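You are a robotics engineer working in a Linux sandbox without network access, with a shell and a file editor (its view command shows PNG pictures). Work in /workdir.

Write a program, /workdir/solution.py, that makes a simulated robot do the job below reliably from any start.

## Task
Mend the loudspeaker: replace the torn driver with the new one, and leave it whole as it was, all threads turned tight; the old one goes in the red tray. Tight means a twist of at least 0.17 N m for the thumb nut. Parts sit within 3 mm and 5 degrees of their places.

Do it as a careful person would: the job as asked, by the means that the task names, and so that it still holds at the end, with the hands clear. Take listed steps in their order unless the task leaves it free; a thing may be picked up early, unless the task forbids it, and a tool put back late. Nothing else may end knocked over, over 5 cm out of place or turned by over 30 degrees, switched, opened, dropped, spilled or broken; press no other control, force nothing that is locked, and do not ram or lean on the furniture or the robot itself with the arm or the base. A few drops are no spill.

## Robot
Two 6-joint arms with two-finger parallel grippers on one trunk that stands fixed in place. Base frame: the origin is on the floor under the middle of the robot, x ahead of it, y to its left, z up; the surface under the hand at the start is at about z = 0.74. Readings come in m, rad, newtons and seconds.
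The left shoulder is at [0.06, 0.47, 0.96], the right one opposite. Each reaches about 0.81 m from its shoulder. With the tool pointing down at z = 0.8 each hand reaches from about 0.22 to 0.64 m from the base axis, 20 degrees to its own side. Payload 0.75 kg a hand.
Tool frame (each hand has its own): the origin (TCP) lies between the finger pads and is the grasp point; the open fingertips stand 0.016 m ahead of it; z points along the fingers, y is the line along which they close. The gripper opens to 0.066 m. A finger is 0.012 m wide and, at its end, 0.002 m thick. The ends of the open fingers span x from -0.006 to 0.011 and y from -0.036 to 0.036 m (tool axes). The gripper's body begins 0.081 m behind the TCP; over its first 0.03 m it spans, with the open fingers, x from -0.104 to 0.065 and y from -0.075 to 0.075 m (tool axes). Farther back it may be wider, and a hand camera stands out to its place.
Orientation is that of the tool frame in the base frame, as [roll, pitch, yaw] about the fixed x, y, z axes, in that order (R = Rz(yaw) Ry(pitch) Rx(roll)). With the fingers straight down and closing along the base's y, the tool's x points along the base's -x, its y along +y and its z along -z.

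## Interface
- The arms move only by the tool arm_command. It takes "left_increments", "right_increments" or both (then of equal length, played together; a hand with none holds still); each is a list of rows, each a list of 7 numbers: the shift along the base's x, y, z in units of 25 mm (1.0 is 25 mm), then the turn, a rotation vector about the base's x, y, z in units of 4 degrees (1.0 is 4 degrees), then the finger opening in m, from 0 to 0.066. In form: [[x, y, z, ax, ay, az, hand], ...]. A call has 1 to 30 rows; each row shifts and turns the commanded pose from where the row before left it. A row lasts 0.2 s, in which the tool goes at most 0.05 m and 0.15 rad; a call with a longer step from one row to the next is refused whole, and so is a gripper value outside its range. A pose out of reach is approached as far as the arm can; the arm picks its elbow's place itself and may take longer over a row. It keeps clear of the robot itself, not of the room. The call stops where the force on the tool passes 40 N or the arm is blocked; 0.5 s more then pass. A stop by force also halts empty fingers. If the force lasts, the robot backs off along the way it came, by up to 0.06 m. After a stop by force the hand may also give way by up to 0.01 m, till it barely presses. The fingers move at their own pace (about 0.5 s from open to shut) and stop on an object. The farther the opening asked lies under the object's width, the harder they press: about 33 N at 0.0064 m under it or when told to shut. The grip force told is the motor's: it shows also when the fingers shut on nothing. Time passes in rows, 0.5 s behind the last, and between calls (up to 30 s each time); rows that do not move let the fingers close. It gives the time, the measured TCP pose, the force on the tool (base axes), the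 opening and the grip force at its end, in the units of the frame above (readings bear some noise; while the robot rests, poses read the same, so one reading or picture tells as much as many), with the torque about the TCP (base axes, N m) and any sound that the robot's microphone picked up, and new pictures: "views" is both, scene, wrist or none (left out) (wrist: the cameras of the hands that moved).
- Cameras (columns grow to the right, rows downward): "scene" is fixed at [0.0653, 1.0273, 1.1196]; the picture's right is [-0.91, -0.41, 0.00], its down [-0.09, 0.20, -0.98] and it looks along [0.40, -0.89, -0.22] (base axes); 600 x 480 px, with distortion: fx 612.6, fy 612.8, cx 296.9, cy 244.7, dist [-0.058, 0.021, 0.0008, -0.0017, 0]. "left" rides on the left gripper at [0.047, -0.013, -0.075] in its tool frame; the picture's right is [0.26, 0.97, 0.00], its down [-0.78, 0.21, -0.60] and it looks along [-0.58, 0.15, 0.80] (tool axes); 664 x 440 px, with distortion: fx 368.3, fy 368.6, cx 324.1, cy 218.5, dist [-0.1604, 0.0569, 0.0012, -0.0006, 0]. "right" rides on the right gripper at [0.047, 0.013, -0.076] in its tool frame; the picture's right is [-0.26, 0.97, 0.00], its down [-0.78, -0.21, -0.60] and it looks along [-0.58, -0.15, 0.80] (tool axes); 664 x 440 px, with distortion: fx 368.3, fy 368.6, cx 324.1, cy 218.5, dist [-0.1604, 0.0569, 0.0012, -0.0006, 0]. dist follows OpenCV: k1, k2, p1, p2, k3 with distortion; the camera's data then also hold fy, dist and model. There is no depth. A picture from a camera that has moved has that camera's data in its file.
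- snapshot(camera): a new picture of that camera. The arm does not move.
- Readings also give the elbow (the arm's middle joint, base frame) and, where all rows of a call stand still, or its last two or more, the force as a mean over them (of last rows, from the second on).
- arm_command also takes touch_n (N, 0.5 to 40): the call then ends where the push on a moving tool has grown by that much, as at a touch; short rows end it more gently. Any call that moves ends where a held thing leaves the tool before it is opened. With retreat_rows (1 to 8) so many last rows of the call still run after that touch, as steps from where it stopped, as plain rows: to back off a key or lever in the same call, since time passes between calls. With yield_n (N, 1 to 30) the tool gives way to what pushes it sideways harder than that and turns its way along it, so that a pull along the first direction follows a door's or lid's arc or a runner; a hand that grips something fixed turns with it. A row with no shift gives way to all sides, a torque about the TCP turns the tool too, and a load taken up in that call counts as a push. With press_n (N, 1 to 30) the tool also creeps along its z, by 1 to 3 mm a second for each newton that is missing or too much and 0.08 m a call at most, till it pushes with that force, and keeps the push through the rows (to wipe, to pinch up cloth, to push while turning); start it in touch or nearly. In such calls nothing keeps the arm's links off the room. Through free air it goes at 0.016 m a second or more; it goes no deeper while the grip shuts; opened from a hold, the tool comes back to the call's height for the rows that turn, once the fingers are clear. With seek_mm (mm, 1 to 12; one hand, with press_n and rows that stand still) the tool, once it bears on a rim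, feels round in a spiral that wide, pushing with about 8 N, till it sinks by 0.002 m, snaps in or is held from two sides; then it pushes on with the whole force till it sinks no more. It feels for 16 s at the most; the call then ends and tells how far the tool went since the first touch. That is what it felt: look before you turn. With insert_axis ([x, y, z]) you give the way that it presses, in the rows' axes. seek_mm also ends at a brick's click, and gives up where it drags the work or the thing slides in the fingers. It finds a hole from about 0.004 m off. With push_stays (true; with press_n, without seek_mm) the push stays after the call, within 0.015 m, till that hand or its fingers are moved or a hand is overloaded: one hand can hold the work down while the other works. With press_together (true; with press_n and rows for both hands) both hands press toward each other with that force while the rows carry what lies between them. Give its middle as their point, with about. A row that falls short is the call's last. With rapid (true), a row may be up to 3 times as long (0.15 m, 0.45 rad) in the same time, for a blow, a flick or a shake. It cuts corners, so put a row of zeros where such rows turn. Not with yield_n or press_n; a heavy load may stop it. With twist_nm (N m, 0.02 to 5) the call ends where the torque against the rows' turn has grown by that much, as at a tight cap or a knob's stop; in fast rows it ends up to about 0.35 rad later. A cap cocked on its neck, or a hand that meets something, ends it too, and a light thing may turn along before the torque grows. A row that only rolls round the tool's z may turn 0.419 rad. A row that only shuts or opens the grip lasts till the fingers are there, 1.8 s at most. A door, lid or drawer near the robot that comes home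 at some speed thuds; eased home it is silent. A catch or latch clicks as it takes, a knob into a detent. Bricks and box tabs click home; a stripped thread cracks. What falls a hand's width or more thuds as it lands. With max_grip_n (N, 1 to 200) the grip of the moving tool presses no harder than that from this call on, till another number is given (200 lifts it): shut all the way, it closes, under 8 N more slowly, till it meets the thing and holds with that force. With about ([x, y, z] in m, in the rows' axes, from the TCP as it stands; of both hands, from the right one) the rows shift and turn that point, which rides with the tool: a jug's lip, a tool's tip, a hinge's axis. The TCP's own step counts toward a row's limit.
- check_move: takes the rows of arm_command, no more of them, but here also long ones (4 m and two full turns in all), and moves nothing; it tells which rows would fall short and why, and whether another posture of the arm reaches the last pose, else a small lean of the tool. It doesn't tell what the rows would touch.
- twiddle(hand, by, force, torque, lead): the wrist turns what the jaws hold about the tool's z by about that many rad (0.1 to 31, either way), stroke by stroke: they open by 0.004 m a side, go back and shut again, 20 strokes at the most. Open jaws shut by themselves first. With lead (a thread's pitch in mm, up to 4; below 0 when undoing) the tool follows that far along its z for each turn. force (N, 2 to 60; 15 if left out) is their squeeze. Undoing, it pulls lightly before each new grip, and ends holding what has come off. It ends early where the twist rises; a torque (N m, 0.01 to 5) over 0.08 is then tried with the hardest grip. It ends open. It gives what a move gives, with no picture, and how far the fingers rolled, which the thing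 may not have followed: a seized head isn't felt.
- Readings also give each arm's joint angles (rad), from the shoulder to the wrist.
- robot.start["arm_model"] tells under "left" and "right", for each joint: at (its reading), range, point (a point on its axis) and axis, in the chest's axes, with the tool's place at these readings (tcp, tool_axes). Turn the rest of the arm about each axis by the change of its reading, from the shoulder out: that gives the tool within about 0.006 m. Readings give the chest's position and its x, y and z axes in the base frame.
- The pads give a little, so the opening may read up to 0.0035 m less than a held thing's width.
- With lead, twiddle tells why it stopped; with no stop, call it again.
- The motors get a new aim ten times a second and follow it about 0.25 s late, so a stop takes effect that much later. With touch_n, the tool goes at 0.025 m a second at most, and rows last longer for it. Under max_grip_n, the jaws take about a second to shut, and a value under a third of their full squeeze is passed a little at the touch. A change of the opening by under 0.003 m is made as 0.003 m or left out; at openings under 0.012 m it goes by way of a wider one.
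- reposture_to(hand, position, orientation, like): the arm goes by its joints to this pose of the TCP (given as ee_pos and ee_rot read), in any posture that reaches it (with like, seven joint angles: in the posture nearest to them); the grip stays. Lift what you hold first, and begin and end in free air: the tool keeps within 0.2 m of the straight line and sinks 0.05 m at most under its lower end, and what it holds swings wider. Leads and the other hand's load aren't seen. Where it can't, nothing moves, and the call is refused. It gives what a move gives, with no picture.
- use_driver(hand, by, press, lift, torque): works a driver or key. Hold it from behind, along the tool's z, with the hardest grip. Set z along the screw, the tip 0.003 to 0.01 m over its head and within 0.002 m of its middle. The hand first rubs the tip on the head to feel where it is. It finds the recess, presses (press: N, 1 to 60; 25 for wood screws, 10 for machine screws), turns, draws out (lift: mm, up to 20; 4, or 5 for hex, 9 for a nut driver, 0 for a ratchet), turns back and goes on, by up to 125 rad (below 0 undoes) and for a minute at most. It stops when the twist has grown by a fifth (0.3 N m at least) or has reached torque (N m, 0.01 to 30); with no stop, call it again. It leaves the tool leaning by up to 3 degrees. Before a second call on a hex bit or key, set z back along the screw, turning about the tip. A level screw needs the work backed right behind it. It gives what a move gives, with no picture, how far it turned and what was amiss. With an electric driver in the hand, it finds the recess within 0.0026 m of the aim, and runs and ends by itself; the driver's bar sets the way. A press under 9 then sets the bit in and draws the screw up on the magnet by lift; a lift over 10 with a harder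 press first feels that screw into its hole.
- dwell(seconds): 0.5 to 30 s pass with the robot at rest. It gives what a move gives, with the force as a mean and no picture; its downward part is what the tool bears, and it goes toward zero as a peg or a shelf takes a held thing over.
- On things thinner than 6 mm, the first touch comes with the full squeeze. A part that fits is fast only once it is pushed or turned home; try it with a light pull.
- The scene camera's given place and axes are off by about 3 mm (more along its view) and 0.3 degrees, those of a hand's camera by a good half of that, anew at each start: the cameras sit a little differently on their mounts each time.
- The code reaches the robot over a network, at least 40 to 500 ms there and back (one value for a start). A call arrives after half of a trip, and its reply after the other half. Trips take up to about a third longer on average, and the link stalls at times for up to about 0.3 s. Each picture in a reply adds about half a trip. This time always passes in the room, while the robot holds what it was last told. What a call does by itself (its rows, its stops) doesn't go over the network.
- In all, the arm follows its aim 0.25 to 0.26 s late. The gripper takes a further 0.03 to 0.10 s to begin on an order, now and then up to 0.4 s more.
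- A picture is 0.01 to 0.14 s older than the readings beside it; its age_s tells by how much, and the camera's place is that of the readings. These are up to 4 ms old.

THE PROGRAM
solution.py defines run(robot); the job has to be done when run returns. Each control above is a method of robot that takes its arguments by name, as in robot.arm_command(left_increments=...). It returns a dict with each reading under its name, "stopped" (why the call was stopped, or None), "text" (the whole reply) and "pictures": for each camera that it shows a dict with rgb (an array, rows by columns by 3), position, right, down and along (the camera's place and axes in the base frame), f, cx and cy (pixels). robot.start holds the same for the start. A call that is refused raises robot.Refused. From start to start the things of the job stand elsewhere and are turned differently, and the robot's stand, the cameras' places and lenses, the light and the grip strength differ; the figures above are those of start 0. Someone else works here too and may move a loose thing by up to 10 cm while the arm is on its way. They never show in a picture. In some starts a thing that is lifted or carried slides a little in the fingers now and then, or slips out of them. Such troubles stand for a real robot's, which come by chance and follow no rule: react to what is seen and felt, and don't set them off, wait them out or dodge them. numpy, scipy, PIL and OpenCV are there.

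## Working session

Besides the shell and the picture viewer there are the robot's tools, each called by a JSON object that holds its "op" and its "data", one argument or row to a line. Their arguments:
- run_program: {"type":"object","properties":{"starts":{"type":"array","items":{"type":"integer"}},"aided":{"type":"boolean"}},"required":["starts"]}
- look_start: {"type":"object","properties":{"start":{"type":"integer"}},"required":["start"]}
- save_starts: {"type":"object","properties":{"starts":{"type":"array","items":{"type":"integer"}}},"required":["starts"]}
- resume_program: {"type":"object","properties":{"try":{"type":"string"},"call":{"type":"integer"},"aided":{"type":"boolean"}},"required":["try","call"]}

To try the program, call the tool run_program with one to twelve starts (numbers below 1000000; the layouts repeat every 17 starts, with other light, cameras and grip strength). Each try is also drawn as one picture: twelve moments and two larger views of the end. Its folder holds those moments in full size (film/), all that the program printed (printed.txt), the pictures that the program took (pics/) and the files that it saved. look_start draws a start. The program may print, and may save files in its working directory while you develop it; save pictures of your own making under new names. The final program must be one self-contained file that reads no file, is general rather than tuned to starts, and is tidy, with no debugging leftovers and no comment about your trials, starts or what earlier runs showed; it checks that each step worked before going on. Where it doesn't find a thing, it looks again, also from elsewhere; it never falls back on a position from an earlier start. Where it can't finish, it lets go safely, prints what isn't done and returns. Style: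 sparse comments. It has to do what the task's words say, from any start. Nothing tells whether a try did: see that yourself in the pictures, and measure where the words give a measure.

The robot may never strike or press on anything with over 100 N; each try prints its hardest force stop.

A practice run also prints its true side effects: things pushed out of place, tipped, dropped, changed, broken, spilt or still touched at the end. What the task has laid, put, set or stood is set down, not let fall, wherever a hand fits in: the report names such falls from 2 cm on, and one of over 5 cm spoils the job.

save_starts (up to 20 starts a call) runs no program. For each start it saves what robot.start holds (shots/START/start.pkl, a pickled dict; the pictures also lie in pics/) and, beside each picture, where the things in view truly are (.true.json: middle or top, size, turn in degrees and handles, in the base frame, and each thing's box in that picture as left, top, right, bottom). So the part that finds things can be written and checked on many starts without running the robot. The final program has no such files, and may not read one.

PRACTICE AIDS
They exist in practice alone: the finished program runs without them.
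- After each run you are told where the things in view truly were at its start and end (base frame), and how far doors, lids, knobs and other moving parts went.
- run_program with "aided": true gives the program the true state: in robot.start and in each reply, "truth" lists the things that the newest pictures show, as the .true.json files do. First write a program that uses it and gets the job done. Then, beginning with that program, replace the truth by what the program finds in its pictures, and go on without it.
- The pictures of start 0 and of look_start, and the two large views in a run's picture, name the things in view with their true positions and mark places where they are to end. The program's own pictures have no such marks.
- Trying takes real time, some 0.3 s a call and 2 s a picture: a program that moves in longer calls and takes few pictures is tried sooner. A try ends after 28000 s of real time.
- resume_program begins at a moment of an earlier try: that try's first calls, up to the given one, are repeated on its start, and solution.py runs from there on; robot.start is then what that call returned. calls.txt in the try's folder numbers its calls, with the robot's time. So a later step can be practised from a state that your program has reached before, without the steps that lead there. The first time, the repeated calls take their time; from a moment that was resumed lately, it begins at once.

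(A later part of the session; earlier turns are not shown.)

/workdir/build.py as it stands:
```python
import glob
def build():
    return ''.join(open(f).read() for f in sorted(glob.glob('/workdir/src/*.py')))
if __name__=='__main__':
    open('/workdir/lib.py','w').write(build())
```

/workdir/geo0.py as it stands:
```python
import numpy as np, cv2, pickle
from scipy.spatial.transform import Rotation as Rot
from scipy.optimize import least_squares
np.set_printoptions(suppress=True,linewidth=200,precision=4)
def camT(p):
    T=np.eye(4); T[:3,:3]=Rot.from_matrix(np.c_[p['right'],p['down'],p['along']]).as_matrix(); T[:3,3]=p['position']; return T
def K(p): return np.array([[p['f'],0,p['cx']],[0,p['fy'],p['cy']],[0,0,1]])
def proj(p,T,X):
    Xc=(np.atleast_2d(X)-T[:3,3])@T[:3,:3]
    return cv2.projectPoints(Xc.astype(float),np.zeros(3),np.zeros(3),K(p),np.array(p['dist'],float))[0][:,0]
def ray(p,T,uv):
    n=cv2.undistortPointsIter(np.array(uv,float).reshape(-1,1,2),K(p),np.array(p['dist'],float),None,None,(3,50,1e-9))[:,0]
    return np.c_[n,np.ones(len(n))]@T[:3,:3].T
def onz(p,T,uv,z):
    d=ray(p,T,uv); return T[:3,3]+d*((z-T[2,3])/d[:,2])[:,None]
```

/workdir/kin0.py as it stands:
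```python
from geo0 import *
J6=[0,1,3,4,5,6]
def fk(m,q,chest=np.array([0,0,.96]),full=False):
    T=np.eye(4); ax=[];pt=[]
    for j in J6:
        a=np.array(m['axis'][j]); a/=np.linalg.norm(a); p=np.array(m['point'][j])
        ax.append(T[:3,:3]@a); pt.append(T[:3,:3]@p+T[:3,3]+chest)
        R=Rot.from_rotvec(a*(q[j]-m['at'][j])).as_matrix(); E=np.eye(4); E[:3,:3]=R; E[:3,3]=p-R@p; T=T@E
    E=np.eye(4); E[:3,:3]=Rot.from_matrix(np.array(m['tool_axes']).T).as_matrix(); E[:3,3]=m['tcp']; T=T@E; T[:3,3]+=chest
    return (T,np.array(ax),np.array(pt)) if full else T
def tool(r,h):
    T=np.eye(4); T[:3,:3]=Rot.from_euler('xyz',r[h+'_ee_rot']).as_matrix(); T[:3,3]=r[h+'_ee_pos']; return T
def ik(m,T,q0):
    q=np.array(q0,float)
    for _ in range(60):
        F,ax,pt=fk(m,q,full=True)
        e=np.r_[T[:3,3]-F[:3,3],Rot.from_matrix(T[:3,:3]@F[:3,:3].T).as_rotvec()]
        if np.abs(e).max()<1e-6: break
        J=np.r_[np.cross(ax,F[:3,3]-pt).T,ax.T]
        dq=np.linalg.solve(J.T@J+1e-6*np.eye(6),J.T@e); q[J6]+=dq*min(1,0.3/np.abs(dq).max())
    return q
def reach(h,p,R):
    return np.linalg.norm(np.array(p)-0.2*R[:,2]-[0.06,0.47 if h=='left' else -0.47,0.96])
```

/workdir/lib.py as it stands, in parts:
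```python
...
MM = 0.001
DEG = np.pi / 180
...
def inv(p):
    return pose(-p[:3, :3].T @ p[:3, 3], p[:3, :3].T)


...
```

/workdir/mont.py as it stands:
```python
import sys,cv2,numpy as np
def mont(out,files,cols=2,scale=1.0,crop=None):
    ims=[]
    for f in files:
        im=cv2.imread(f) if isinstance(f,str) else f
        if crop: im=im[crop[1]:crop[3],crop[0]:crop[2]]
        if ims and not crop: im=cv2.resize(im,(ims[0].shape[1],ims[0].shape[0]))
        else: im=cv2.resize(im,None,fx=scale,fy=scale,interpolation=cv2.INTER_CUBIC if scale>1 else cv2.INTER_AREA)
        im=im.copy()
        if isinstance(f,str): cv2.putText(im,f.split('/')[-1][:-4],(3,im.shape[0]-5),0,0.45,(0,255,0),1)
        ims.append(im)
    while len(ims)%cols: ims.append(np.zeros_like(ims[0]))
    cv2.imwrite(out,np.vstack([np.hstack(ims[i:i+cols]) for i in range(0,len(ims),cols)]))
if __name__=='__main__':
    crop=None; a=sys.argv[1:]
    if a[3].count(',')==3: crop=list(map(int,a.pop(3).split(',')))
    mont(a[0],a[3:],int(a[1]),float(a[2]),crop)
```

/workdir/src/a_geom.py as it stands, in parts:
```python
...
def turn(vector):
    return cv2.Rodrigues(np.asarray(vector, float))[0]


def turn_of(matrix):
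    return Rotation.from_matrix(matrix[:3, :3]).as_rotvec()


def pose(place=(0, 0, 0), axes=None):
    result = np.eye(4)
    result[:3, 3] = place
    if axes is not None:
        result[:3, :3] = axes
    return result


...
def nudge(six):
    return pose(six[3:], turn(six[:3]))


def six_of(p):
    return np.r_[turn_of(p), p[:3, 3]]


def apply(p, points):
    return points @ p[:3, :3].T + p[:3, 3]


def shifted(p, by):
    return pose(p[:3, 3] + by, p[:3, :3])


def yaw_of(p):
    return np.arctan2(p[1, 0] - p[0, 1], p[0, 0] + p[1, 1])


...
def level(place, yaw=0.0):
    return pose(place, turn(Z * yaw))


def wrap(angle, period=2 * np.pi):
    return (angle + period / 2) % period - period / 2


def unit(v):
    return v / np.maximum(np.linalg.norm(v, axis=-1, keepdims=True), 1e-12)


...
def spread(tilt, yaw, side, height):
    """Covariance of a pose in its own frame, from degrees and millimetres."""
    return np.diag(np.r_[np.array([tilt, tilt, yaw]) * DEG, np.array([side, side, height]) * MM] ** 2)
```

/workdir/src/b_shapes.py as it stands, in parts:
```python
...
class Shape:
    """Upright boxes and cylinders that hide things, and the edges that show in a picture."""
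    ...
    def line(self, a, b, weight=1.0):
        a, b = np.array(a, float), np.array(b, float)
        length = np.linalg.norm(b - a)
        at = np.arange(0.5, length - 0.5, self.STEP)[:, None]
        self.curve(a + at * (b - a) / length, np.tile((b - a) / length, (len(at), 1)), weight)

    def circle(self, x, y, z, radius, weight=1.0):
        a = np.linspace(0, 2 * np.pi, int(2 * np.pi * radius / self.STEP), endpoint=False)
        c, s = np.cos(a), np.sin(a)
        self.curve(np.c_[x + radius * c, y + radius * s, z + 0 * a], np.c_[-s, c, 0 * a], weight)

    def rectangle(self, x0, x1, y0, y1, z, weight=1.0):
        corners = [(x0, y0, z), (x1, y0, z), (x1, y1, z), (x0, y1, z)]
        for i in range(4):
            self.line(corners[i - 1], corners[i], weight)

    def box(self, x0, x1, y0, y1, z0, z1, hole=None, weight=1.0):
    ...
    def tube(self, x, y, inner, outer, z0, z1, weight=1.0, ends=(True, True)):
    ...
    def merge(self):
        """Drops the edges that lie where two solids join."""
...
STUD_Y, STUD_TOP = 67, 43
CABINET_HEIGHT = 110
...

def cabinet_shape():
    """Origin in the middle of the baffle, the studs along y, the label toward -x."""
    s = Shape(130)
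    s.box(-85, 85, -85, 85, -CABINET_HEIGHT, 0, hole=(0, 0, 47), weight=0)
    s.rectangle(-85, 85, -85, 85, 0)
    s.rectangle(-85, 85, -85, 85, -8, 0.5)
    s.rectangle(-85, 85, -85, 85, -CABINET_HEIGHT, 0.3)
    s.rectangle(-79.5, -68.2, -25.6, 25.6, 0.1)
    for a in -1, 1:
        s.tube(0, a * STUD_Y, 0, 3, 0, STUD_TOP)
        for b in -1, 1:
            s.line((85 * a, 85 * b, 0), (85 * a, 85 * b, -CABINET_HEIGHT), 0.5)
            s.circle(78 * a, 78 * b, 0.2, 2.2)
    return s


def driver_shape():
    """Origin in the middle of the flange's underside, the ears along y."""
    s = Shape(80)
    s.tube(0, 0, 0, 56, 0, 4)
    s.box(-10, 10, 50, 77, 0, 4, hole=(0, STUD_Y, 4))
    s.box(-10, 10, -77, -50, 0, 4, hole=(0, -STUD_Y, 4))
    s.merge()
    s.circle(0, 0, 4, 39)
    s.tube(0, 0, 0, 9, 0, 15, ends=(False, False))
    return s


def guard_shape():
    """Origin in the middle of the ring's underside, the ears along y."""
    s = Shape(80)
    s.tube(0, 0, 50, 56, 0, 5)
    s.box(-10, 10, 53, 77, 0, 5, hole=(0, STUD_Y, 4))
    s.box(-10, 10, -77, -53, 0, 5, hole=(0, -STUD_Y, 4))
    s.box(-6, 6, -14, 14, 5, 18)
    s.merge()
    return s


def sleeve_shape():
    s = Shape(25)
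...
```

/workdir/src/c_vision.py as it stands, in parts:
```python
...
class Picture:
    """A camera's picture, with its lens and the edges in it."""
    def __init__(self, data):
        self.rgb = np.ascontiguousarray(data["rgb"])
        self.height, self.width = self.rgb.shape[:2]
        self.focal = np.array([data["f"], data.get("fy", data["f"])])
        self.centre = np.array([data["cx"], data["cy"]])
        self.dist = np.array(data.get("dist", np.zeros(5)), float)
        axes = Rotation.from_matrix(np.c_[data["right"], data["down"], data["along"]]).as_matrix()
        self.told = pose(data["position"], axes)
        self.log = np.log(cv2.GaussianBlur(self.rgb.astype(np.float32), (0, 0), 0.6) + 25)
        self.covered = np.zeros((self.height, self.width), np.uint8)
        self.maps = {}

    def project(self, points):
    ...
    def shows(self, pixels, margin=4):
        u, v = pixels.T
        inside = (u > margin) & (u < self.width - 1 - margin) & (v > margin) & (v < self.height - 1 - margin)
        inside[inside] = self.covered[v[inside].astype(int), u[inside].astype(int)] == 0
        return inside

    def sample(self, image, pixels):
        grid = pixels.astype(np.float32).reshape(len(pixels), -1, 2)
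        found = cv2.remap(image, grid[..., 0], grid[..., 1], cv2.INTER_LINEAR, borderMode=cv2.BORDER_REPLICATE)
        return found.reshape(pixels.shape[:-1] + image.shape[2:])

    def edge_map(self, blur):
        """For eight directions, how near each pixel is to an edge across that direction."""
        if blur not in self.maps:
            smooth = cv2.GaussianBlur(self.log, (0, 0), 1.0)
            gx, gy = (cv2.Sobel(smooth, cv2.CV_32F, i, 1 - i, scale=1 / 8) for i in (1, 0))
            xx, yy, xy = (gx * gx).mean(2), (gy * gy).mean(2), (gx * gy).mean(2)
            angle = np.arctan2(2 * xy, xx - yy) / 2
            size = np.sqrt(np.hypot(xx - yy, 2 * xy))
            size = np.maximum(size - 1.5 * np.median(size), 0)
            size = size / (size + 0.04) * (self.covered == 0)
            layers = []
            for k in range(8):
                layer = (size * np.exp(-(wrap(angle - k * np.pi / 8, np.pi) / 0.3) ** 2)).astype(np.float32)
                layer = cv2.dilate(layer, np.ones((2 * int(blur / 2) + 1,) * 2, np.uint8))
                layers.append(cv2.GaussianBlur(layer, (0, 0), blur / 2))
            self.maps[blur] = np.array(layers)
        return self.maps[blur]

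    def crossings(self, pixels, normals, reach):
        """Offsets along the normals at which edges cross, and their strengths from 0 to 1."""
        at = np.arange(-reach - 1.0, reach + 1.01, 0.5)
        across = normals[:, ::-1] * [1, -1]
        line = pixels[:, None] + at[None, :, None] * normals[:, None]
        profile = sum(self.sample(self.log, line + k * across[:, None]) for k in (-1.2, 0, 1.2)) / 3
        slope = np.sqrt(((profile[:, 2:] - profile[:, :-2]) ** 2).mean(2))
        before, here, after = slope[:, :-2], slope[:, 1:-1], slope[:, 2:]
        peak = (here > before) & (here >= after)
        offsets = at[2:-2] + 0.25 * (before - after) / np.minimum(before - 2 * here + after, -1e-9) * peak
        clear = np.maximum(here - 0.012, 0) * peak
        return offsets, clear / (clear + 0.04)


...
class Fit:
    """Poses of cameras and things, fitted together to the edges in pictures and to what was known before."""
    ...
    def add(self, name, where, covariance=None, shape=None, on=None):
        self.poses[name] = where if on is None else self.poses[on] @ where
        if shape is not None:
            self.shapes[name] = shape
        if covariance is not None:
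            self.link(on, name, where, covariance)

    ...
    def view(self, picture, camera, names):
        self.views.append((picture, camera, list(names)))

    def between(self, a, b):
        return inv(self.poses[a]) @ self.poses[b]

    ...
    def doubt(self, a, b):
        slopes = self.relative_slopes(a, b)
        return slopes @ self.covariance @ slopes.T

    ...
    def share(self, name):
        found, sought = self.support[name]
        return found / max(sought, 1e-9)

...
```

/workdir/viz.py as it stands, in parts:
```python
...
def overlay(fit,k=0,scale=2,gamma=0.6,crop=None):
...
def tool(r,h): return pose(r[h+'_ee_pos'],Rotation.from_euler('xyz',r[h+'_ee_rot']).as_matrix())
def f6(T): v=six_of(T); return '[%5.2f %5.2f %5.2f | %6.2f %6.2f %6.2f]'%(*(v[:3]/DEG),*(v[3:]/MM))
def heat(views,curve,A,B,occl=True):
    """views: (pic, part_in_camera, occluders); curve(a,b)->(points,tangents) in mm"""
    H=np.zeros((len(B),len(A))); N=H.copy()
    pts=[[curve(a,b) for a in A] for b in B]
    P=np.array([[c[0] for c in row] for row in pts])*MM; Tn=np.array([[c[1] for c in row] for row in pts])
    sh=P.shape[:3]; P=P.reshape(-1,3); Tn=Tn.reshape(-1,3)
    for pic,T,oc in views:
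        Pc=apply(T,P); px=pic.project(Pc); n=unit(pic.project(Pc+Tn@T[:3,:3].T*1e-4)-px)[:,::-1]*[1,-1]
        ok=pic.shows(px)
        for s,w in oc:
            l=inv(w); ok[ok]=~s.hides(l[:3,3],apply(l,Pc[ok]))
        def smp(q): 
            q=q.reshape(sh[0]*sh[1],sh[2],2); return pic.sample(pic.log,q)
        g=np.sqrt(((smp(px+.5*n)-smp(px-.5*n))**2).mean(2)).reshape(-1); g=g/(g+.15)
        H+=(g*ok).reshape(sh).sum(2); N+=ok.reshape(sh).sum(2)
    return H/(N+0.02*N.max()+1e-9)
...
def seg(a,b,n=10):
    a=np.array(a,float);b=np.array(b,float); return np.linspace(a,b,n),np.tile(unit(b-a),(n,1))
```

```bash
cd /workdir; python3 - <<'E'
import re
s=open('src/b_shapes.py').read()
a=s.index('def cabinet_shape')
s=s[:a]+'''def cabinet_shape():
    """Origin in the middle of the baffle, the studs along y, the label toward -x."""
    s = Shape(130)
    s.box(-85, 85, -85, 85, -CABINET_HEIGHT, 0, hole=(0, 0, 47), weight=0)
    s.rectangle(-85, 85, -85, 85, 0)
    s.rectangle(-85, 85, -85, 85, -8, 0.5)
    s.rectangle(-85, 85, -85, 85, -CABINET_HEIGHT, 0.3)
    s.rectangle(-78.8, -67.5, -25.5, 25.5, 0.4)
    for a in -1, 1:
        s.tube(0, a * STUD_Y, 0, 3, 0, STUD_TOP)
        for b in -1, 1:
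            s.line((85 * a, 85 * b, 0), (85 * a, 85 * b, -CABINET_HEIGHT), 0.5)
    return s


def driver_shape():
    """Origin in the middle of the flange's underside, the ears along y."""
    s = Shape(80)
    s.tube(0, 0, 38, 56, 0.5, 4)
    s.box(-11, 11, 50, 77.3, 0.5, 4, hole=(0, STUD_Y, 4))
    s.box(-11, 11, -77.3, -50, 0.5, 4, hole=(0, -STUD_Y, 4))
    s.merge()
    s.circle(0, 0, 4.2, 45)
    s.tube(0, 0, 0, 10, -18, 11, ends=(False, False))
    return s


def guard_shape():
    """Origin in the middle of the ring's underside, the ears along y."""
    s = Shape(80)
    s.tube(0, 0, 50, 56, 0.5, 5)
    s.box(-11, 11, 53, 77.3, 0.5, 5, hole=(0, STUD_Y, 4))
    s.box(-11, 11, -77.3, -53, 0.5, 5, hole=(0, -STUD_Y, 4))
    s.merge()
    for x, half in (-28, 41), (0, 50), (28, 41):
        s.box(x - 1.5, x + 1.5, -half, half, 1, 4.5)
    s.box(-5.8, 5.8, -15.6, 15.6, 2, 17.5, weight=0.5)
    return s


def sleeve_shape():
    s = Shape(25)
    s.tube(0, 0, 4, 7.5, 0, 22)
    return s


def nut_shape():
    s = Shape(20)
    s.tube(0, 0, 3.1, 12.5, 0, 14)
    return s
'''
open('src/b_shapes.py','w').write(s)
E
python3 build.py; sed -i '/^V=\[/,$d' t2.py; python3 t2.py; cat > t3.py <<'E'
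from viz import *
import kin0
from scipy.optimize import least_squares
log=pickle.load(open('runs/004_start0/log.pkl','rb')); M=pickle.load(open('runs/004_start0/model.pkl','rb'))
V=pickle.load(open('v/views4.pkl','rb'))
for h in('left','right'):
    D=[(i,log[i],pic,cam) for i,hh,pic,cam,_,_ in V if hh==h]
    C=[inv(tool(r,h))@pic.told for _,r,pic,_ in D]; C=pose(np.mean([c[:3,3] for c in C],0),Rotation.from_matrix([c[:3,:3] for c in C]).mean().as_matrix())
    def res(x,show=False,nq=6):
        out=[]
        for i,r,pic,cam in D:
            q=np.array(r[h+'_joint angles']); T0=kin0.fk(M[h],q); q[kin0.J6]+=x[:6]; T=kin0.fk(M[h],q)@inv(T0)@tool(r,h)
            true=cam@inv(nudge(x[6:12])@C)
            e=np.r_[turn_of(true@inv(T))/DEG,(true[:3,3]-T[:3,3])/MM]
            if show: print(i,np.array(r[h+'_joint angles'])[kin0.J6].round(2),e.round(2))
            out.append(e*[5,5,5,1,1,1])
        return np.r_[np.concatenate(out),x[6:9]/DEG/.3,x[9:12]/.002]
    res(np.zeros(12),True)
    o=least_squares(res,np.zeros(12),loss='soft_l1',x_scale=.01); print(o.x[:9]/DEG,o.x[9:]/MM); res(o.x,True)
E
python3 t3.py
```

```text
3 [ 1.11  0.62  1.09 -0.36  1.3   0.4 ] [ 0.42 -0.34  1.67  0.7  -0.57  4.07]
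4 [0.92 0.53 1.14 0.   1.18 0.72] [0.83 0.35 1.32 1.69 1.25 2.9 ]
5 [ 1.03  0.7   0.92 -0.16  1.32  1.03] [0.79 0.11 1.69 1.71 0.68 3.84]
6 [ 0.86  0.61  1.01  0.14  1.3  -0.33] [1.   0.33 1.25 0.53 0.32 3.06]
7 [0.89 0.75 0.76 0.1  1.51 0.96] [1.19 0.36 1.46 2.28 1.46 2.84]
8 [ 0.94  0.58  1.04 -0.09  1.28  0.1 ] [0.82 0.1  1.54 1.1  0.1  3.31]
9 [ 0.88  0.81  0.63  0.14  1.63 -0.29] [ 1.16 -0.02  1.42  0.71  0.36  3.21]
10 [0.86 0.49 1.27 0.13 1.06 0.56] [0.87 0.54 1.09 1.71 1.1  2.5 ]
11 [0.9  0.43 1.36 0.03 0.96 0.68] [0.66 0.49 1.1  1.37 1.21 2.5 ]
12 [ 0.99  0.87  0.58 -0.17  1.62  0.06] [ 0.78 -0.25  1.76  0.39 -0.17  3.46]
13 [ 0.96  0.36  1.58 -0.08  0.78  0.15] [0.63 0.45 1.2  0.78 0.05 3.05]
14 [0.9  0.62 1.06 0.13 1.25 0.95] [1.1  0.49 1.23 2.   1.61 2.8 ]
15 [ 1.11  0.56  1.08 -0.3   1.36  0.2 ] [ 0.53 -0.24  1.74  0.62 -0.35  4.08]
16 [0.91 0.79 0.68 0.05 1.59 0.92] [1.12 0.26 1.47 1.89 1.32 3.43]
17 [ 0.99  0.43  1.42 -0.16  0.88  0.21] [0.53 0.35 1.34 0.87 0.03 3.13]
18 [ 0.99  0.76  0.69 -0.1   1.62  0.2 ] [ 0.82 -0.13  1.64  1.04  0.14  3.65]
[ 0.0826  0.4359 -0.7773 -0.6018  1.0688  1.5502 -0.1335  0.0933  0.0004] [-1.8184 -0.4502 -3.3432]
3 [ 1.11  0.62  1.09 -0.36  1.3   0.4 ] [-0.04  0.03 -0.04 -0.07  0.    0.11]
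4 [0.92 0.53 1.14 0.   1.18 0.72] [ 0.01 -0.03 -0.03  0.02  0.11 -0.29]
5 [ 1.03  0.7   0.92 -0.16  1.32  1.03] [ 0.1   0.05  0.1   0.07 -0.57  0.3 ]
6 [ 0.86  0.61  1.01  0.14  1.3  -0.33] [-0.01  0.02 -0.03  0.07 -0.03  0.07]
7 [0.89 0.75 0.76 0.1  1.51 0.96] [ 0.13  0.04  0.09  0.29 -0.54  0.1 ]
8 [ 0.94  0.58  1.04 -0.09  1.28  0.1 ] [ 0.04  0.    0.01  0.3  -0.01 -0.09]
9 [ 0.88  0.81  0.63  0.14  1.63 -0.29] [-0.01 -0.12  0.02  0.19 -0.22  0.33]
10 [0.86 0.49 1.27 0.13 1.06 0.56] [-0.01 -0.04 -0.05  0.11  0.07 -0.4 ]
11 [0.9  0.43 1.36 0.03 0.96 0.68] [-0.07 -0.06 -0.1  -0.15  0.25 -0.57]
12 [ 0.99  0.87  0.58 -0.17  1.62  0.06] [-0.   -0.04  0.03  0.13 -0.33  0.18]
13 [ 0.96  0.36  1.58 -0.08  0.78  0.15] [-0.03  0.1  -0.05 -0.08  0.4  -0.28]
14 [0.9  0.62 1.06 0.13 1.25 0.95] [ 0.1   0.04  0.02 -0.08 -0.13  0.09]
15 [ 1.11  0.56  1.08 -0.3   1.36  0.2 ] [-0.    0.07  0.03  0.04  0.2   0.22]
16 [0.91 0.79 0.68 0.05 1.59 0.92] [ 0.06  0.06  0.   -0.02 -0.48  0.51]
17 [ 0.99  0.43  1.42 -0.16  0.88  0.21] [-0.05  0.09 -0.05  0.12  0.18 -0.25]
18 [ 0.99  0.76  0.69 -0.1   1.62  0.2 ] [-0.08 -0.   -0.02  0.17 -0.13  0.31]
20 [0.75 0.67 0.97 0.31 1.37 0.48] [-0.32 -1.76  0.88 -2.31  1.94  0.84]
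21 [0.8  0.57 1.14 0.24 1.2  0.99] [-0.52 -1.8   0.97 -1.78  2.97  1.21]
22 [ 1.01  0.51  1.33 -0.11  0.98 -0.51] [-0.42 -1.46  1.71 -2.64 -0.74  0.34]
23 [ 0.98  0.37  1.51 -0.14  0.9  -0.03] [-0.5  -1.52  1.73 -4.09  0.34  0.27]
24 [ 0.97  0.63  1.03 -0.1   1.23  0.21] [-0.46 -1.49  1.3  -3.17  1.48  0.64]
25 [ 0.76  0.86  0.56  0.33  1.6  -0.58] [-0.04 -1.72  0.69 -1.62 -0.58  0.01]
26 [0.92 0.58 1.   0.03 1.4  0.21] [-0.18 -1.63  1.24 -2.95  1.43  0.47]
27 [ 1.06  0.71  0.86 -0.24  1.44 -0.4 ] [-0.38 -1.35  1.54 -2.25  0.53  0.84]
28 [ 0.94  0.6   0.95 -0.02  1.4   0.53] [-0.31 -1.62  1.24 -2.75  2.6   0.69]
29 [ 1.04  0.66  0.99 -0.26  1.34  0.72] [-0.41 -1.27  1.59 -3.16  3.07  0.71]
30 [ 0.98  0.78  0.66 -0.1   1.53 -0.57] [-0.28 -1.48  1.1  -1.91  0.08  0.82]
31 [ 1.03  0.57  1.2  -0.2   1.08  0.84] [-0.35 -1.44  1.66 -3.87  2.89  0.95]
32 [ 1.01  0.74  0.83 -0.11  1.47 -0.34] [-0.31 -1.38  1.39 -1.99  0.31  0.67]
33 [0.8  0.84 0.67 0.23 1.58 0.54] [-0.4  -1.57  0.8  -1.95  2.69  0.66]
34 [0.82 0.68 0.89 0.2  1.48 0.4 ] [-0.25 -1.7   1.   -2.39  2.07  0.61]
35 [0.82 0.71 0.84 0.16 1.44 0.53] [-0.4  -1.68  0.97 -2.52  2.73  0.98]
[ 0.4899 -0.2373  0.5955 -1.2707 -1.0094 -0.745   0.0146 -0.0556 -0.0007] [ 2.1384  2.2674 -1.4889]
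20 [0.75 0.67 0.97 0.31 1.37 0.48] [ 0.14 -0.15 -0.1  -0.09 -0.02  0.6 ]
21 [0.8  0.57 1.14 0.24 1.2  0.99] [-0.03 -0.15 -0.17 -0.22  0.18  0.44]
22 [ 1.01  0.51  1.33 -0.11  0.98 -0.51] [-0.2   0.07  0.05  0.4   0.15 -0.14]
23 [ 0.98  0.37  1.51 -0.14  0.9  -0.03] [-0.21  0.02  0.   -0.11 -0.02 -0.17]
24 [ 0.97  0.63  1.03 -0.1   1.23  0.21] [-0.15  0.07 -0.13  0.19 -0.03 -0.14]
25 [ 0.76  0.86  0.56  0.33  1.6  -0.58] [ 0.27 -0.19  0.03  0.24 -0.2   0.64]
26 [0.92 0.58 1.   0.03 1.4  0.21] [ 0.1  -0.07  0.01 -0.22  0.14 -0.06]
27 [ 1.06  0.71  0.86 -0.24  1.44 -0.4 ] [-0.15  0.08  0.07  0.17  0.49 -0.37]
28 [ 0.94  0.6   0.95 -0.02  1.4   0.53] [ 0.   -0.05  0.02 -0.15  0.24 -0.09]
29 [ 1.04  0.66  0.99 -0.26  1.34  0.72] [-0.1   0.18  0.01 -0.13 -0.24 -0.39]
30 [ 0.98  0.78  0.66 -0.1   1.53 -0.57] [-0.02  0.02 -0.07  0.11  0.39 -0.06]
31 [ 1.03  0.57  1.2  -0.2   1.08  0.84] [-0.04  0.09  0.02 -0.33 -0.35 -0.28]
32 [ 1.01  0.74  0.83 -0.11  1.47 -0.34] [-0.12  0.07  0.02  0.4   0.25 -0.24]
33 [0.8  0.84 0.67 0.23 1.58 0.54] [-0.08 -0.03 -0.11 -0.02  0.01  0.23]
34 [0.82 0.68 0.89 0.2  1.48 0.4 ] [ 0.09 -0.14 -0.03 -0.14  0.17  0.28]
35 [0.82 0.71 0.84 0.16 1.44 0.53] [-0.01 -0.1  -0.06 -0.32  0.28  0.42]
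```

```bash
cd /workdir; python3 - <<'E'
from viz import *
log=pickle.load(open('runs/004_start0/log.pkl','rb'))
ims=[]
for i,h,c in((46,'right',(170,160)),(46,'right',(420,100)),(51,'right',(280,130)),(38,'left',(420,150)),(38,'left',(160,90)),(43,'left',(300,130))):
    im=log[i]['pictures'][h]['rgb'][c[1]:c[1]+70,c[0]:c[0]+70,::-1]; im=(255*(im/255.)**0.45).astype(np.uint8)
    ims.append(cv2.resize(im,None,fx=5,fy=5,interpolation=cv2.INTER_CUBIC))
mont('v/a.png',ims,3)
print([ (i,log[i]['left_gripper_width']) for i in range(36,46) if 'left' in log[i]['pictures']])
E
```

```text
[(38, 0.0659), (39, 0.05), (40, 0.035), (41, 0.0251), (42, 0.015), (43, 0.0)]
```

View /workdir/v/a.png

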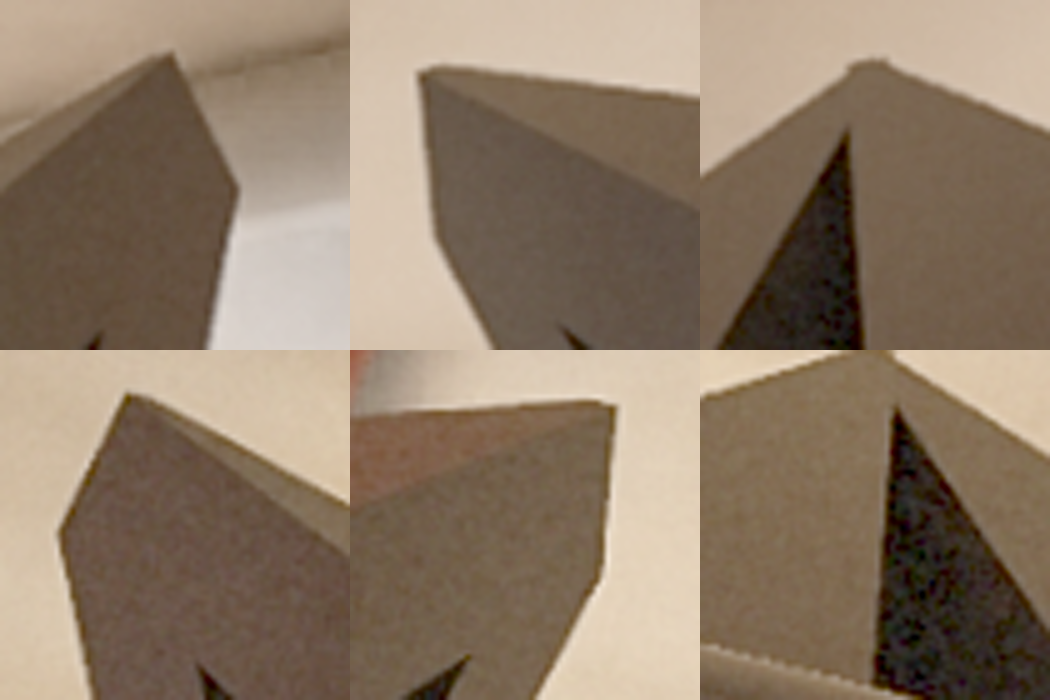

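```bash
cd /workdir; cat > t4.py <<'E'
from viz import *
from scipy.optimize import least_squares
log=pickle.load(open('runs/004_start0/log.pkl','rb'))
D=[]
C0={}
for h,idx in(('left',range(38,43)),('right',range(46,51))):
    C=[inv(tool(r,h))@Picture(r['pictures'][h]).told for r in log[1:20 if h=='left' else 36] if h in r['pictures']]
    C0[h]=pose(np.mean([c[:3,3] for c in C],0),Rotation.from_matrix([c[:3,:3] for c in C]).mean().as_matrix())
    for i in idx: D.append((h,log[i][h+'_gripper_width'],Picture(log[i]['pictures'][h])))
off={'left':np.array([-1.82,-.45,-3.34]),'right':np.array([2.14,2.27,-1.49])}
# xa,z0,xb,y0,t, outer dx,dy per z, far dx
g0=np.array([9,11,0.3,-1.5,1.2,.19,.46,-.22,0])
def lines(g):
    xa,z0,xb,y0,t,ox,oy,fx,fy=g
    return [seg((xa+ox*1,y0+t+oy*1,z0-1),(xa+ox*38,y0+t+oy*38,z0-38),25),seg((xa-1,y0,z0),(xb+1,y0,z0),10),seg((xb+fx*2,y0,z0-2),(xb+fx*50,y0+fy*50,z0-50),25)]
def pix(x,h,w,pic):
    C=C0[h]@nudge(np.r_[x[15:18] if h=='left' else x[18:21],0,0,0]*DEG); C=shifted(C,(x[9:12] if h=='left' else x[12:15])*MM); P=[];T=[]
    for s in(-1,1):
        for p,t in lines(x[:9]): P.append((p*MM+[0,w/2,0])*[1,s,1]); T.append(t*[1,s,1])
    P=np.vstack(P);T=np.vstack(T); px=pic.project(apply(inv(C),P)); n=unit(pic.project(apply(inv(C),P+1e-4*T))-px)[:,::-1]*[1,-1]
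    return px,n
x=np.r_[g0,-3,-2.5,-2,0,0,0,np.zeros(6)]
for reach in(22,14,6,3,2):
    obs=[]
    for h,w,pic in D:
        px,n=pix(x,h,w,pic); o,s=pic.crossings(px,n,reach); k=s.argmax(1); a=np.arange(len(k)); obs.append((px+n*o[a,k][:,None],n,(s[a,k]>.75)&pic.shows(px)))
    def res(x):
        out=[(((pix(x,h,w,pic)[0]-q)*n).sum(1)*ok) for (h,w,pic),(q,n,ok) in zip(D,obs)]
        return np.r_[np.concatenate(out),(x[9:12]-off['left'])*.3,(x[12:15]-off['right'])*.3,x[15:]*3]
    o=least_squares(res,x,loss='cauchy',f_scale=reach/6); x=o.x; print(x.round(2),np.median(np.abs(o.fun[o.fun!=0])))
E
python3 t4.py
```

```text
[ 8.32 16.08 -1.26  0.02  1.25  0.2   0.45 -0.36  0.1  -1.92 -0.72 -3.28  2.24  1.26 -1.55  0.03  0.18  0.27 -0.09  0.2  -0.02] 0.15408782611116278
[ 8.15 16.14 -1.17  0.02  1.71  0.2   0.44 -0.39  0.11 -1.92 -0.22 -3.21  2.24  1.64 -1.62  0.06 -0.07  0.22 -0.12  0.02 -0.04] 0.16219046900496595
[ 8.25 15.97 -1.07 -0.01  1.7   0.2   0.44 -0.37  0.1  -1.91 -0.54 -3.22  2.23  1.58 -1.61  0.02  0.11  0.22 -0.1   0.04 -0.03] 0.1183191541457221
[ 8.31 15.91 -1.01 -0.03  1.69  0.2   0.44 -0.37  0.1  -1.9  -0.61 -3.22  2.22  1.56 -1.61  0.02  0.16  0.22 -0.08  0.03 -0.03] 0.09827474878010224
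[ 8.32 15.91 -1.   -0.03  1.69  0.2   0.45 -0.37  0.1  -1.9  -0.61 -3.21  2.22  1.56 -1.62  0.03  0.16  0.22 -0.08  0.03 -0.03] 0.09847845526820079
```

```bash
cd /workdir; python3 - <<'E'
from kin0 import *
log=pickle.load(open('runs/004_start0/log.pkl','rb')); M=pickle.load(open('runs/004_start0/model.pkl','rb'))
L=log[60:]
print(np.std([r['left_ee_pos'] for r in L],0)*1000,np.std([r['left_ee_rot'] for r in L],0)*1000,np.std([r['left_joint angles'] for r in L],0)*1000,np.std([r['left_ft_force'] for r in L],0))
for h in('left','right'):
    D=[];prev=None
    for i,r in enumerate(log[1:53],1):
        if r['cmd'][0]!=h: continue
        _,p,R=r['cmd']; T=np.eye(4); T[:3,:3]=R; T[:3,3]=p
        q=ik(M[h],tool(r,h),r[h+'_joint angles'])
        if prev is not None and np.abs(T-prev).max()>1e-3:
            B=T.copy(); B[:3,3]+=.1*(prev[:3,3]-p); B[:3,:3]=Rot.from_rotvec(.1*Rot.from_matrix(prev[:3,:3]@R.T).as_rotvec()).as_matrix()@R
            D.append((T,q,(ik(M[h],T,q)-ik(M[h],B,q))[J6]))
        prev=T
    def res(x):
        out=[]
        for T,q,d in D:
            A=T.copy(); A[:3,3]+=x[12:15]/1000; A[:3,:3]=Rot.from_rotvec(x[15:18]/1000).as_matrix()@T[:3,:3]
            out.append(((ik(M[h],A,q)-q)[J6]*1000-x[:6]-x[6:12]*np.tanh(d/.01)))
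        return np.r_[np.concatenate(out),x[12:]*.3]
    o=least_squares(res,np.zeros(18),loss='soft_l1',f_scale=2,diff_step=1e-2,max_nfev=15,x_scale=1) if 0 else None
    x=np.zeros(18)
    for _ in range(4):
        f=res(x); J=np.array([(res(x+e*.5)-f)/.5 for e in np.eye(18)]).T; w=1/np.sqrt(1+(f/3)**2); x-=np.linalg.lstsq(J*w[:,None],f*w,rcond=None)[0]
    print(h,'sag',x[:6].round(1),'band',x[6:12].round(1),x[12:].round(1),'rms',res(x)[:-6].reshape(-1,6).std(0).round(1))
E
```

```text
[0.0546 0.038  0.1649] [0.368  0.4493 0.    ] [0.     0.8807 0.     0.     0.     0.     0.    ] [0.561  0.4974 0.4823]
left sag [ -1.8 -17.7 -21.2  -2.2  16.7  -0.9] band [ 2.5 17.5  9.3  3.3  4.5 -1.8] [ 1.6  0.1  8.7 -7.5 -3.2 -0.5] rms [2.5 7.5 8.7 7.8 7.1 3.3]
right sag [  3.6 -14.4 -13.7  -1.8  19.3   8.3] band [ 1.8 10.   0.9 -0.7  3.2  2.6] [-2.1  0.4  7.   4.5  4.1 -3.7] rms [ 2.6  9.1 13.9  7.2 12.3  5.6]
```

```bash
cd /workdir; df -h . | tail -1; python3 - <<'E'
s=open('src/c_vision.py').read()
s=s.replace('''        self.log = np.log(cv2.GaussianBlur(self.rgb.astype(np.float32), (0, 0), 0.6) + 25)
''','''        self.soft = cv2.GaussianBlur(self.rgb.astype(np.float32), (0, 0), 0.6) + 25
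''')
s=s.replace("smooth = cv2.GaussianBlur(self.log, (0, 0), 1.0)","smooth = cv2.GaussianBlur(np.log(self.soft), (0, 0), 1.0)")
s=s.replace("self.sample(self.log, line","self.sample(self.soft, line")
s=s.replace("clear = np.maximum(here - 0.012, 0) * peak","clear = np.maximum(here / profile[:, 2:-2].mean(2) - 0.012, 0) * peak")
open('src/c_vision.py','w').write(s)
s=open('src/b_shapes.py').read()
s+='''

FINGERTIP = 16 * MM
FINGER_HULLS = [
    [(8.3, 0, 16), (8.3, 1.7, 16), (-1, 0, 16), (20.7, 29.5, -46), (20.7, 0, -46), (-30, 7.8, -62), (0, 30, -62)],
    [(26.5, 3.5, -46), (26.5, 23, -46), (27.5, 3.5, -54), (27.5, 23, -54), (15, 3.5, -64), (15, 23, -64)],
]


def fingers_shape(opening):
    """The fingers' outlines, in the tool's frame."""
    s = Shape(60)
    half = opening / MM / 2
    for side in -1, 1:
        s.line((8.5, side * (half + 2.1), 15), (15.9, side * (half + 18.7), -22))
        s.line((7.8, side * half, 16), (-0.5, side * half, 16), 3.0)
        s.line((-1.7, side * (half + 0.2), 14), (-19.5, side * (half + 5), -34))
    return s
'''
open('src/b_shapes.py','w').write(s)
E
sed -i 's/pic.sample(pic.log,q)/pic.sample(pic.soft,q)/; s/g=np.sqrt(((smp(px+.5\*n)-smp(px-.5\*n))\*\*2).mean(2)).reshape(-1)/g=(np.sqrt(((smp(px+.5*n)-smp(px-.5*n))**2).mean(2))\/(smp(px+2*n)+smp(px-2*n)).mean(2)*2).reshape(-1)/' viz.py
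cat > src/d_arm.py <<'E'


# ---------------------------------------------------------------- the arms

JOINTS = [0, 1, 3, 4, 5, 6]
DOWN = np.diag([-1.0, 1.0, -1.0])
OPEN = 0.066


def pointing(heading, lean=0.0):
    """Tool axes: the camera looks toward heading and the fingers lean that way from straight down."""
    return turn(Z * heading) @ turn(-Y * lean) @ DOWN


class Chain:
    """The joints of one arm."""

    def __init__(self, model, chest):
        self.zero = np.array(model["at"])[JOINTS]
        self.limits = np.array(model["range"])[JOINTS]
        self.axes = unit(np.array(model["axis"])[JOINTS]) @ chest[:3, :3].T
        self.points = apply(chest, np.array(model["point"])[JOINTS])
        self.tool = chest @ pose(model["tcp"], Rotation.from_matrix(np.array(model["tool_axes"]).T).as_matrix())
        self.shoulder, elbow, wrist = self.points[[1, 2, 4]]
        self.span = np.linalg.norm(elbow - self.shoulder) + np.linalg.norm(wrist - elbow)
        self.wrist_in_tool = apply(inv(self.tool), wrist)

    def frames(self, q):
        """The tool's pose, and each joint's axis and a point on it."""
        where, axes, points = np.eye(4), np.empty((6, 3)), np.empty((6, 3))
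        for j in range(6):
            axes[j], points[j] = where[:3, :3] @ self.axes[j], apply(where, self.points[j])
            spin = turn(self.axes[j] * (q[j] - self.zero[j]))
            where = where @ pose(self.points[j] - spin @ self.points[j], spin)
        return where @ self.tool, axes, points

    def at(self, q):
        return self.frames(q)[0]

    def jacobian(self, q):
        tool, axes, points = self.frames(q)
        return tool, np.r_[axes.T, np.cross(axes, tool[:3, 3] - points).T]

    def slack(self, tool):
        """How much farther the arm could stretch."""
        return self.span - np.linalg.norm(apply(tool, self.wrist_in_tool) - self.shoulder)

    def azimuth(self, place):
        return np.arctan2(place[1] - self.shoulder[1], place[0] - self.shoulder[0])

    def solve(self, target, q):
        q = np.array(q, float)
        for _ in range(50):
            tool, jacobian = self.jacobian(q)
            miss = np.r_[turn_of(target[:3, :3] @ tool[:3, :3].T), target[:3, 3] - tool[:3, 3]]
            change = np.linalg.solve(jacobian.T @ jacobian + 1e-5 * np.eye(6), jacobian.T @ miss)
            q += change * min(1, 0.4 / max(np.abs(change).max(), 1e-9))
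            q[2] = max(q[2], 0.22)
            if np.abs(change).max() < 1e-5:
                break
        q[5] = wrap(q[5])
        return q


class Calibration:
    """A Kalman filter over where the cabinet stands and how the arms and their cameras differ from the readings."""

    OFFSET, SAG, MOUNT, LOCAL = slice(0, 6), slice(6, 12), slice(12, 18), slice(18, 24)
    CABINET = slice(48, 52)
    LOCAL_SIGMA = np.r_[np.full(3, 0.2 * DEG), np.full(3, 0.6 * MM)]

    def __init__(self):
        arm = np.r_[np.array([0.6, 0.6, 0.8, 1.5, 1.5, 2.0]) * DEG, np.array([0, 1.5, 2, 3, 3, 0]) * DEG + 1e-6,
                    np.full(3, 0.25 * DEG), np.full(3, 2 * MM), self.LOCAL_SIGMA]
        self.state = np.zeros(52)
        self.covariance = np.diag(np.r_[arm, arm, np.ones(4)] ** 2)

    def cabinet(self, state=None):
        x, y, z, yaw = (self.state if state is None else state)[self.CABINET]
        return level((x, y, z), yaw)

    def set_cabinet(self, where, side, height, yaw):
        self.state[self.CABINET] = np.r_[where[:3, 3], yaw_of(where)]
        self.covariance[self.CABINET] = self.covariance[:, self.CABINET] = 0
        self.loosen_cabinet(side, yaw, height)

    def loosen_cabinet(self, side, yaw, height=0.0):
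        self.covariance[self.CABINET, self.CABINET] += np.diag([side, side, height, yaw]) ** 2

    def drift(self, first, keep):
        at = np.arange(first, first + 24)[self.LOCAL]
        self.state[at] *= keep
        self.covariance[at] *= keep
        self.covariance[:, at] *= keep
        self.covariance[at, at] += (1 - keep ** 2) * self.LOCAL_SIGMA ** 2

    def expect(self, function):
        """The pose that a function of the state gives, its covariance, and its slopes."""
        where = function(self.state)
        back = inv(where)
        slopes = np.array([six_of(back @ function(self.state + 1e-6 * e)) / 1e-6 for e in np.eye(52)]).T
        return where, slopes @ self.covariance @ slopes.T + spread(0.03, 0.03, 0.1, 0.1), slopes

    def learn(self, expected, found, doubt):
        where, covariance, slopes = expected
        gain = self.covariance @ slopes.T @ np.linalg.inv(covariance)
        self.state += gain @ six_of(inv(where) @ found)
        self.covariance -= gain @ (covariance - doubt) @ gain.T
        self.covariance = (self.covariance + self.covariance.T) / 2


class Arm:
    """Moves one hand to true poses, allowing for calibration and for the joints' friction."""

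    FRICTION = np.array([2.5, 15, 7, 4, 4, 2]) * 1e-3

    def __init__(self, robot, side, calibration):
        self.robot, self.side, self.calibration = robot, side, calibration
        self.first = 0 if side == "left" else 24
        self.sign = 1 if side == "left" else -1
        start = robot.start
        chest = pose(start["chest position"], Rotation.from_matrix(np.array(start["chest axes"]).T).as_matrix())
        self.chain = Chain(start["arm_model"][side], chest)
        self.q = None
        self.take(start)
        self.told_mount = inv(self.read) @ Picture(start["pictures"][side]).told
        self.opening = OPEN
        self.lag = np.zeros(6)

    def take(self, reply):
        self.reply = reply
        self.read = pose(reply[self.side + "_ee_pos"],
                         Rotation.from_euler("xyz", reply[self.side + "_ee_rot"]).as_matrix())
        self.width = reply[self.side + "_gripper_width"]
        self.force = np.array(reply.get(self.side + "_mean force", reply[self.side + "_ft_force"]))
        self.torque = np.array(reply[self.side + "_ft_torque"])
        self.stopped = reply["stopped"]
        q = np.array(reply[self.side + "_joint angles"])[JOINTS]
        if self.q is not None:
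            self.calibration.drift(self.first, np.exp(-0.02 - np.abs(q - self.q) @ [8, 5, 3, 3, 3, 1.5]))
        self.q = q

    def own(self, state):
        return (self.calibration.state if state is None else state)[self.first:self.first + 24]

    def error(self, q, state=None):
        """The true tool pose in the frame of the pose that is read."""
        own = self.own(state)
        tool, axes, points = self.chain.frames(q)
        masses = np.array([tool[:3, 3], (points[2] + points[4]) / 2, points[4], *[(points[5] + tool[:3, 3]) / 2] * 3])
        levers = (np.cross(masses - points, -Z) * axes).sum(1) / [1, 0.3, 0.3, 0.3, 0.3, 1]
        bent = self.chain.at(q + own[Calibration.OFFSET] + own[Calibration.SAG] * levers)
        return inv(tool) @ bent @ nudge(own[Calibration.LOCAL])

    def tool(self, state=None):
        return self.read @ self.error(self.q, state)

    def mount(self, state=None):
        return self.told_mount @ nudge(self.own(state)[Calibration.MOUNT])

    def camera(self, state=None):
        return self.tool(state) @ self.mount(state)

    def plan(self, target):
        """The reading at which the tool is truly at the target, and the joint angles for it."""
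        q, reading = self.q, target
        if np.linalg.norm(six_of(inv(self.read) @ target)) > 0.5:
            q = self.chain.solve(pose(target[:3, 3] - 0.05 * Z, pointing(self.chain.azimuth(target[:3, 3]))),
                                 self.chain.zero)
        for _ in range(3):
            q = self.chain.solve(reading, q)
            reading = target @ inv(self.error(q))
        return reading, q

    def slack(self, target):
        return self.chain.slack(target @ inv(self.error(self.q)))

    def call(self, control, **arguments):
        self.take(getattr(self.robot, control)(**arguments))
        return self.reply

    def rows(self, poses, openings, **options):
        """Shifts and turns the commanded pose as the given poses follow one another."""
        steps = [[*(b[:3, 3] - a[:3, 3]) / 0.025, *turn_of(b[:3, :3] @ a[:3, :3].T) / (4 * DEG), w]
                 for a, b, w in zip(poses, poses[1:], openings)]
        for at in range(0, len(steps), 30):
            self.call("arm_command", **{self.side + "_increments": np.array(steps[at:at + 30]).tolist()},
                      **{"views": "none", **options})
            if self.stopped:
                break

    def move(self, target, opening=None, pace=0.025, **options):
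        """One straight move. The command runs ahead of the target by the friction of the joints that move."""
        if opening is not None:
            self.opening = opening
        reading, q = self.plan(target)
        before, change = self.q, q - self.q
        lag = self.lag + (0.8 * np.sign(change) * self.FRICTION - self.lag) * np.clip(np.abs(change) / 0.003, 0, 1)
        lag = np.where(self.lag * np.sign(change) > 0.8 * self.FRICTION, self.lag, lag)
        start = self.read @ inv(self.chain.at(self.q)) @ self.chain.at(self.q + self.lag)
        end = reading @ inv(self.chain.at(q)) @ self.chain.at(q + lag)
        shift, spin = end[:3, 3] - start[:3, 3], turn_of(inv(start) @ end)
        wide = np.linalg.norm(spin) > 1.0 or abs(change[5]) > 1.5
        count = int(np.ceil(max(np.linalg.norm(shift) / pace,
                                (np.abs(change[[0, 3, 5]]).sum() if wide else np.linalg.norm(spin)) / 0.12, 1)))
        poses = []
        for t in np.linspace(0, 1, count + 1):
            axes = start[:3, :3] @ turn(t * spin)
            if wide and 0 < t < 1:
                axes = self.chain.at(before + self.lag + t * (change + lag - self.lag))[:3, :3]
            poses.append(pose(start[:3, 3] + t * shift, axes))
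        self.rows(poses + [end], [self.opening] * (count + 1), **options)
        self.lag = np.clip(lag + q - self.q, -self.FRICTION, self.FRICTION)

    def miss(self, target, point=FINGERTIP * Z):
        """How far a point of the tool is from where the target puts it, and the tool's turn from the target."""
        tool = self.tool()
        return apply(target, point) - apply(tool, point), turn_of(target[:3, :3] @ tool[:3, :3].T)

    def settle(self, target, side=0.5 * MM, height=1.5 * MM, angle=0.7 * DEG, tries=8, **options):
        for _ in range(tries):
            shift, spin = self.miss(target)
            if np.hypot(*shift[:2]) < side and abs(shift[2]) < height and np.linalg.norm(spin) < angle:
                return True
            self.move(target, **options)
        return False

    def grip(self, opening, **options):
        self.opening = opening
        self.rows([self.read] * 4, [opening] * 3, **options)

    def picture(self):
        picture = Picture(self.call("snapshot", camera=self.side)["pictures"][self.side])
        self.cover(picture, self.width)
        return picture

    def cover(self, picture, opening):
        """Marks where the fingers stand in the picture."""
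        for hull in FINGER_HULLS:
            corners = np.array(hull) * MM + Y * opening / 2
            points = np.linspace(corners[:, None], corners[None], 12).reshape(-1, 3)
            for side in -1, 1:
                seen = apply(inv(self.mount()), points * [1, side, 1])
                seen = seen[np.abs(seen[:, :2]).max(1) < 1.55 * seen[:, 2]]
                if len(seen) > 2:
                    cv2.fillConvexPoly(picture.covered, cv2.convexHull(picture.project(seen).astype(np.int32)), 1)
        picture.covered = cv2.dilate(picture.covered, np.ones((7, 7), np.uint8))

    def calibrate_mount(self, picture):
        """Finds the camera's place on the hand from the fingers in its picture."""
        covered, picture.covered = picture.covered, np.zeros_like(picture.covered)
        expected = self.calibration.expect(lambda state: inv(self.mount(state)))
        fit = Fit()
        fit.add("camera", np.eye(4), spread(1e-3, 1e-3, 1e-3, 1e-3))
        fit.add("fingers", *expected[:2], fingers_shape(self.width), on="camera")
        fit.view(picture, "camera", ["fingers"])
        fit.solve()
        picture.covered, picture.maps = covered, {}
        if fit.share("fingers") > 0.55:
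            self.calibration.learn(expected, fit.between("camera", "fingers"), fit.doubt("camera", "fingers"))
        return fit
E
python3 build.py
cat > t5.py <<'E'
from viz import *
class R: pass
ims=[]
for s in range(17):
    r=R(); r.start=pickle.load(open(f'shots/{s}/start.pkl','rb')); cal=Calibration(); o=''
    for h in('left','right'):
        a=Arm(r,h,cal); p=Picture(r.start['pictures'][h]); f=a.calibrate_mount(p); o+=' %.2f '%f.share('fingers')+f6(a.mount()@inv(a.told_mount))[-23:]+str((a.mount()[:3,3]*1000).round(1))
        if s==3: a.cover(p,a.width); ims.append(overlay(f,scale=1))
    print(s,o)
log=pickle.load(open('runs/004_start0/log.pkl','rb'))
r.start=dict(log[0],arm_model=pickle.load(open('runs/004_start0/model.pkl','rb'))); a=Arm(r,'right',Calibration()); a.calibrate_mount(Picture(r.start['pictures']['right']))
for i in(49,51):
    a.take(log[i]); p=Picture(log[i]['pictures']['right']); f=a.calibrate_mount(p); a.cover(p,a.width); ims.append(overlay(f,scale=1)); print(a.mount()[:3,3]*1000)
mont('v/a.png',ims,2,.8)
E
python3 t5.py
```

```text
/dev/vda        252G  1.7G   80G   3% /
0  0.84 |  -1.33  -0.31  -3.72][ 46.  -13.1 -77.8] 0.84 |   2.45   1.15  -1.81][ 49.1  14.1 -76.9]
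1  0.81 |  -1.83   0.82  -0.00][ 45.1 -11.9 -74.4] 0.83 |   0.58  -1.66  -3.67][ 47.7  11.3 -78.7]
2  0.81 |   1.34   1.38   1.74][ 48.1 -11.8 -72.9] 0.82 |   0.23  -1.86  -0.06][ 47.8  10.7 -74.9]
3  0.80 |  -2.35   0.09  -1.26][ 45.  -12.7 -75.8] 0.84 |   1.26   0.64  -3.38][ 48.1  13.1 -77.9]
4  0.83 |  -1.45  -0.11   3.15][ 45.5 -12.7 -71.4] 0.84 |  -0.40   1.02  -2.45][ 46.7  13.2 -77.1]
5  0.81 |  -0.35   1.44  -2.06][ 47.  -11.3 -76.8] 0.83 |   0.05  -1.02  -1.39][ 47.   11.8 -76.1]
6  0.79 |  -1.42   0.38  -1.10][ 45.8 -12.  -75.5] 0.82 |  -0.69  -1.02  -0.07][ 46.7  12.  -75.1]
7  0.84 |  -0.18   1.30   0.15][ 46.7 -11.5 -74.7] 0.84 |   0.04   0.08  -0.97][ 46.8  12.  -75.7]
8  0.81 |  -0.26  -1.30  -0.79][ 46.9 -13.9 -75.3] 0.83 |   1.07   1.52  -0.82][ 47.7  14.1 -75.8]
9  0.83 |  -0.03  -0.26  -2.83][ 47.4 -12.9 -77.6] 0.82 |  -1.43   2.19  -0.17][ 46.2  14.1 -75.2]
10  0.82 |  -1.16  -0.62  -3.86][ 45.9 -13.7 -78. ] 0.79 |  -1.45  -0.16   0.97][ 46.   13.2 -73.7]
11  0.83 |   0.37  -0.95  -4.85][ 47.9 -13.8 -79.5] 0.83 |  -0.65   1.14   0.26][ 46.2  13.8 -74.8]
12  0.84 |   0.83  -1.68  -1.23][ 47.6 -14.2 -76.1] 0.83 |  -1.43  -2.06  -0.24][ 45.8  10.9 -75.6]
13  0.83 |   1.29  -0.23  -4.58][ 48.7 -12.5 -78.8] 0.80 |  -1.94  -0.96   1.79][ 44.6  10.8 -73. ]
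14  0.83 |  -2.23  -1.41  -1.57][ 45.2 -13.9 -76. ] 0.85 |  -0.14   0.46  -1.73][ 46.9  13.1 -76.3]
15  0.83 |  -2.75  -0.44  -0.86][ 44.8 -13.  -75.4] 0.80 |   0.46   0.09  -1.06][ 47.8  13.5 -76.1]
16  0.82 |   0.55  -0.34  -2.11][ 47.6 -13.  -76.5] 0.83 |  -1.88  -0.50   0.75][ 45.   11.8 -74.3]
[ 49.238  14.119 -77.048]
[ 49.238  14.119 -77.048]
```

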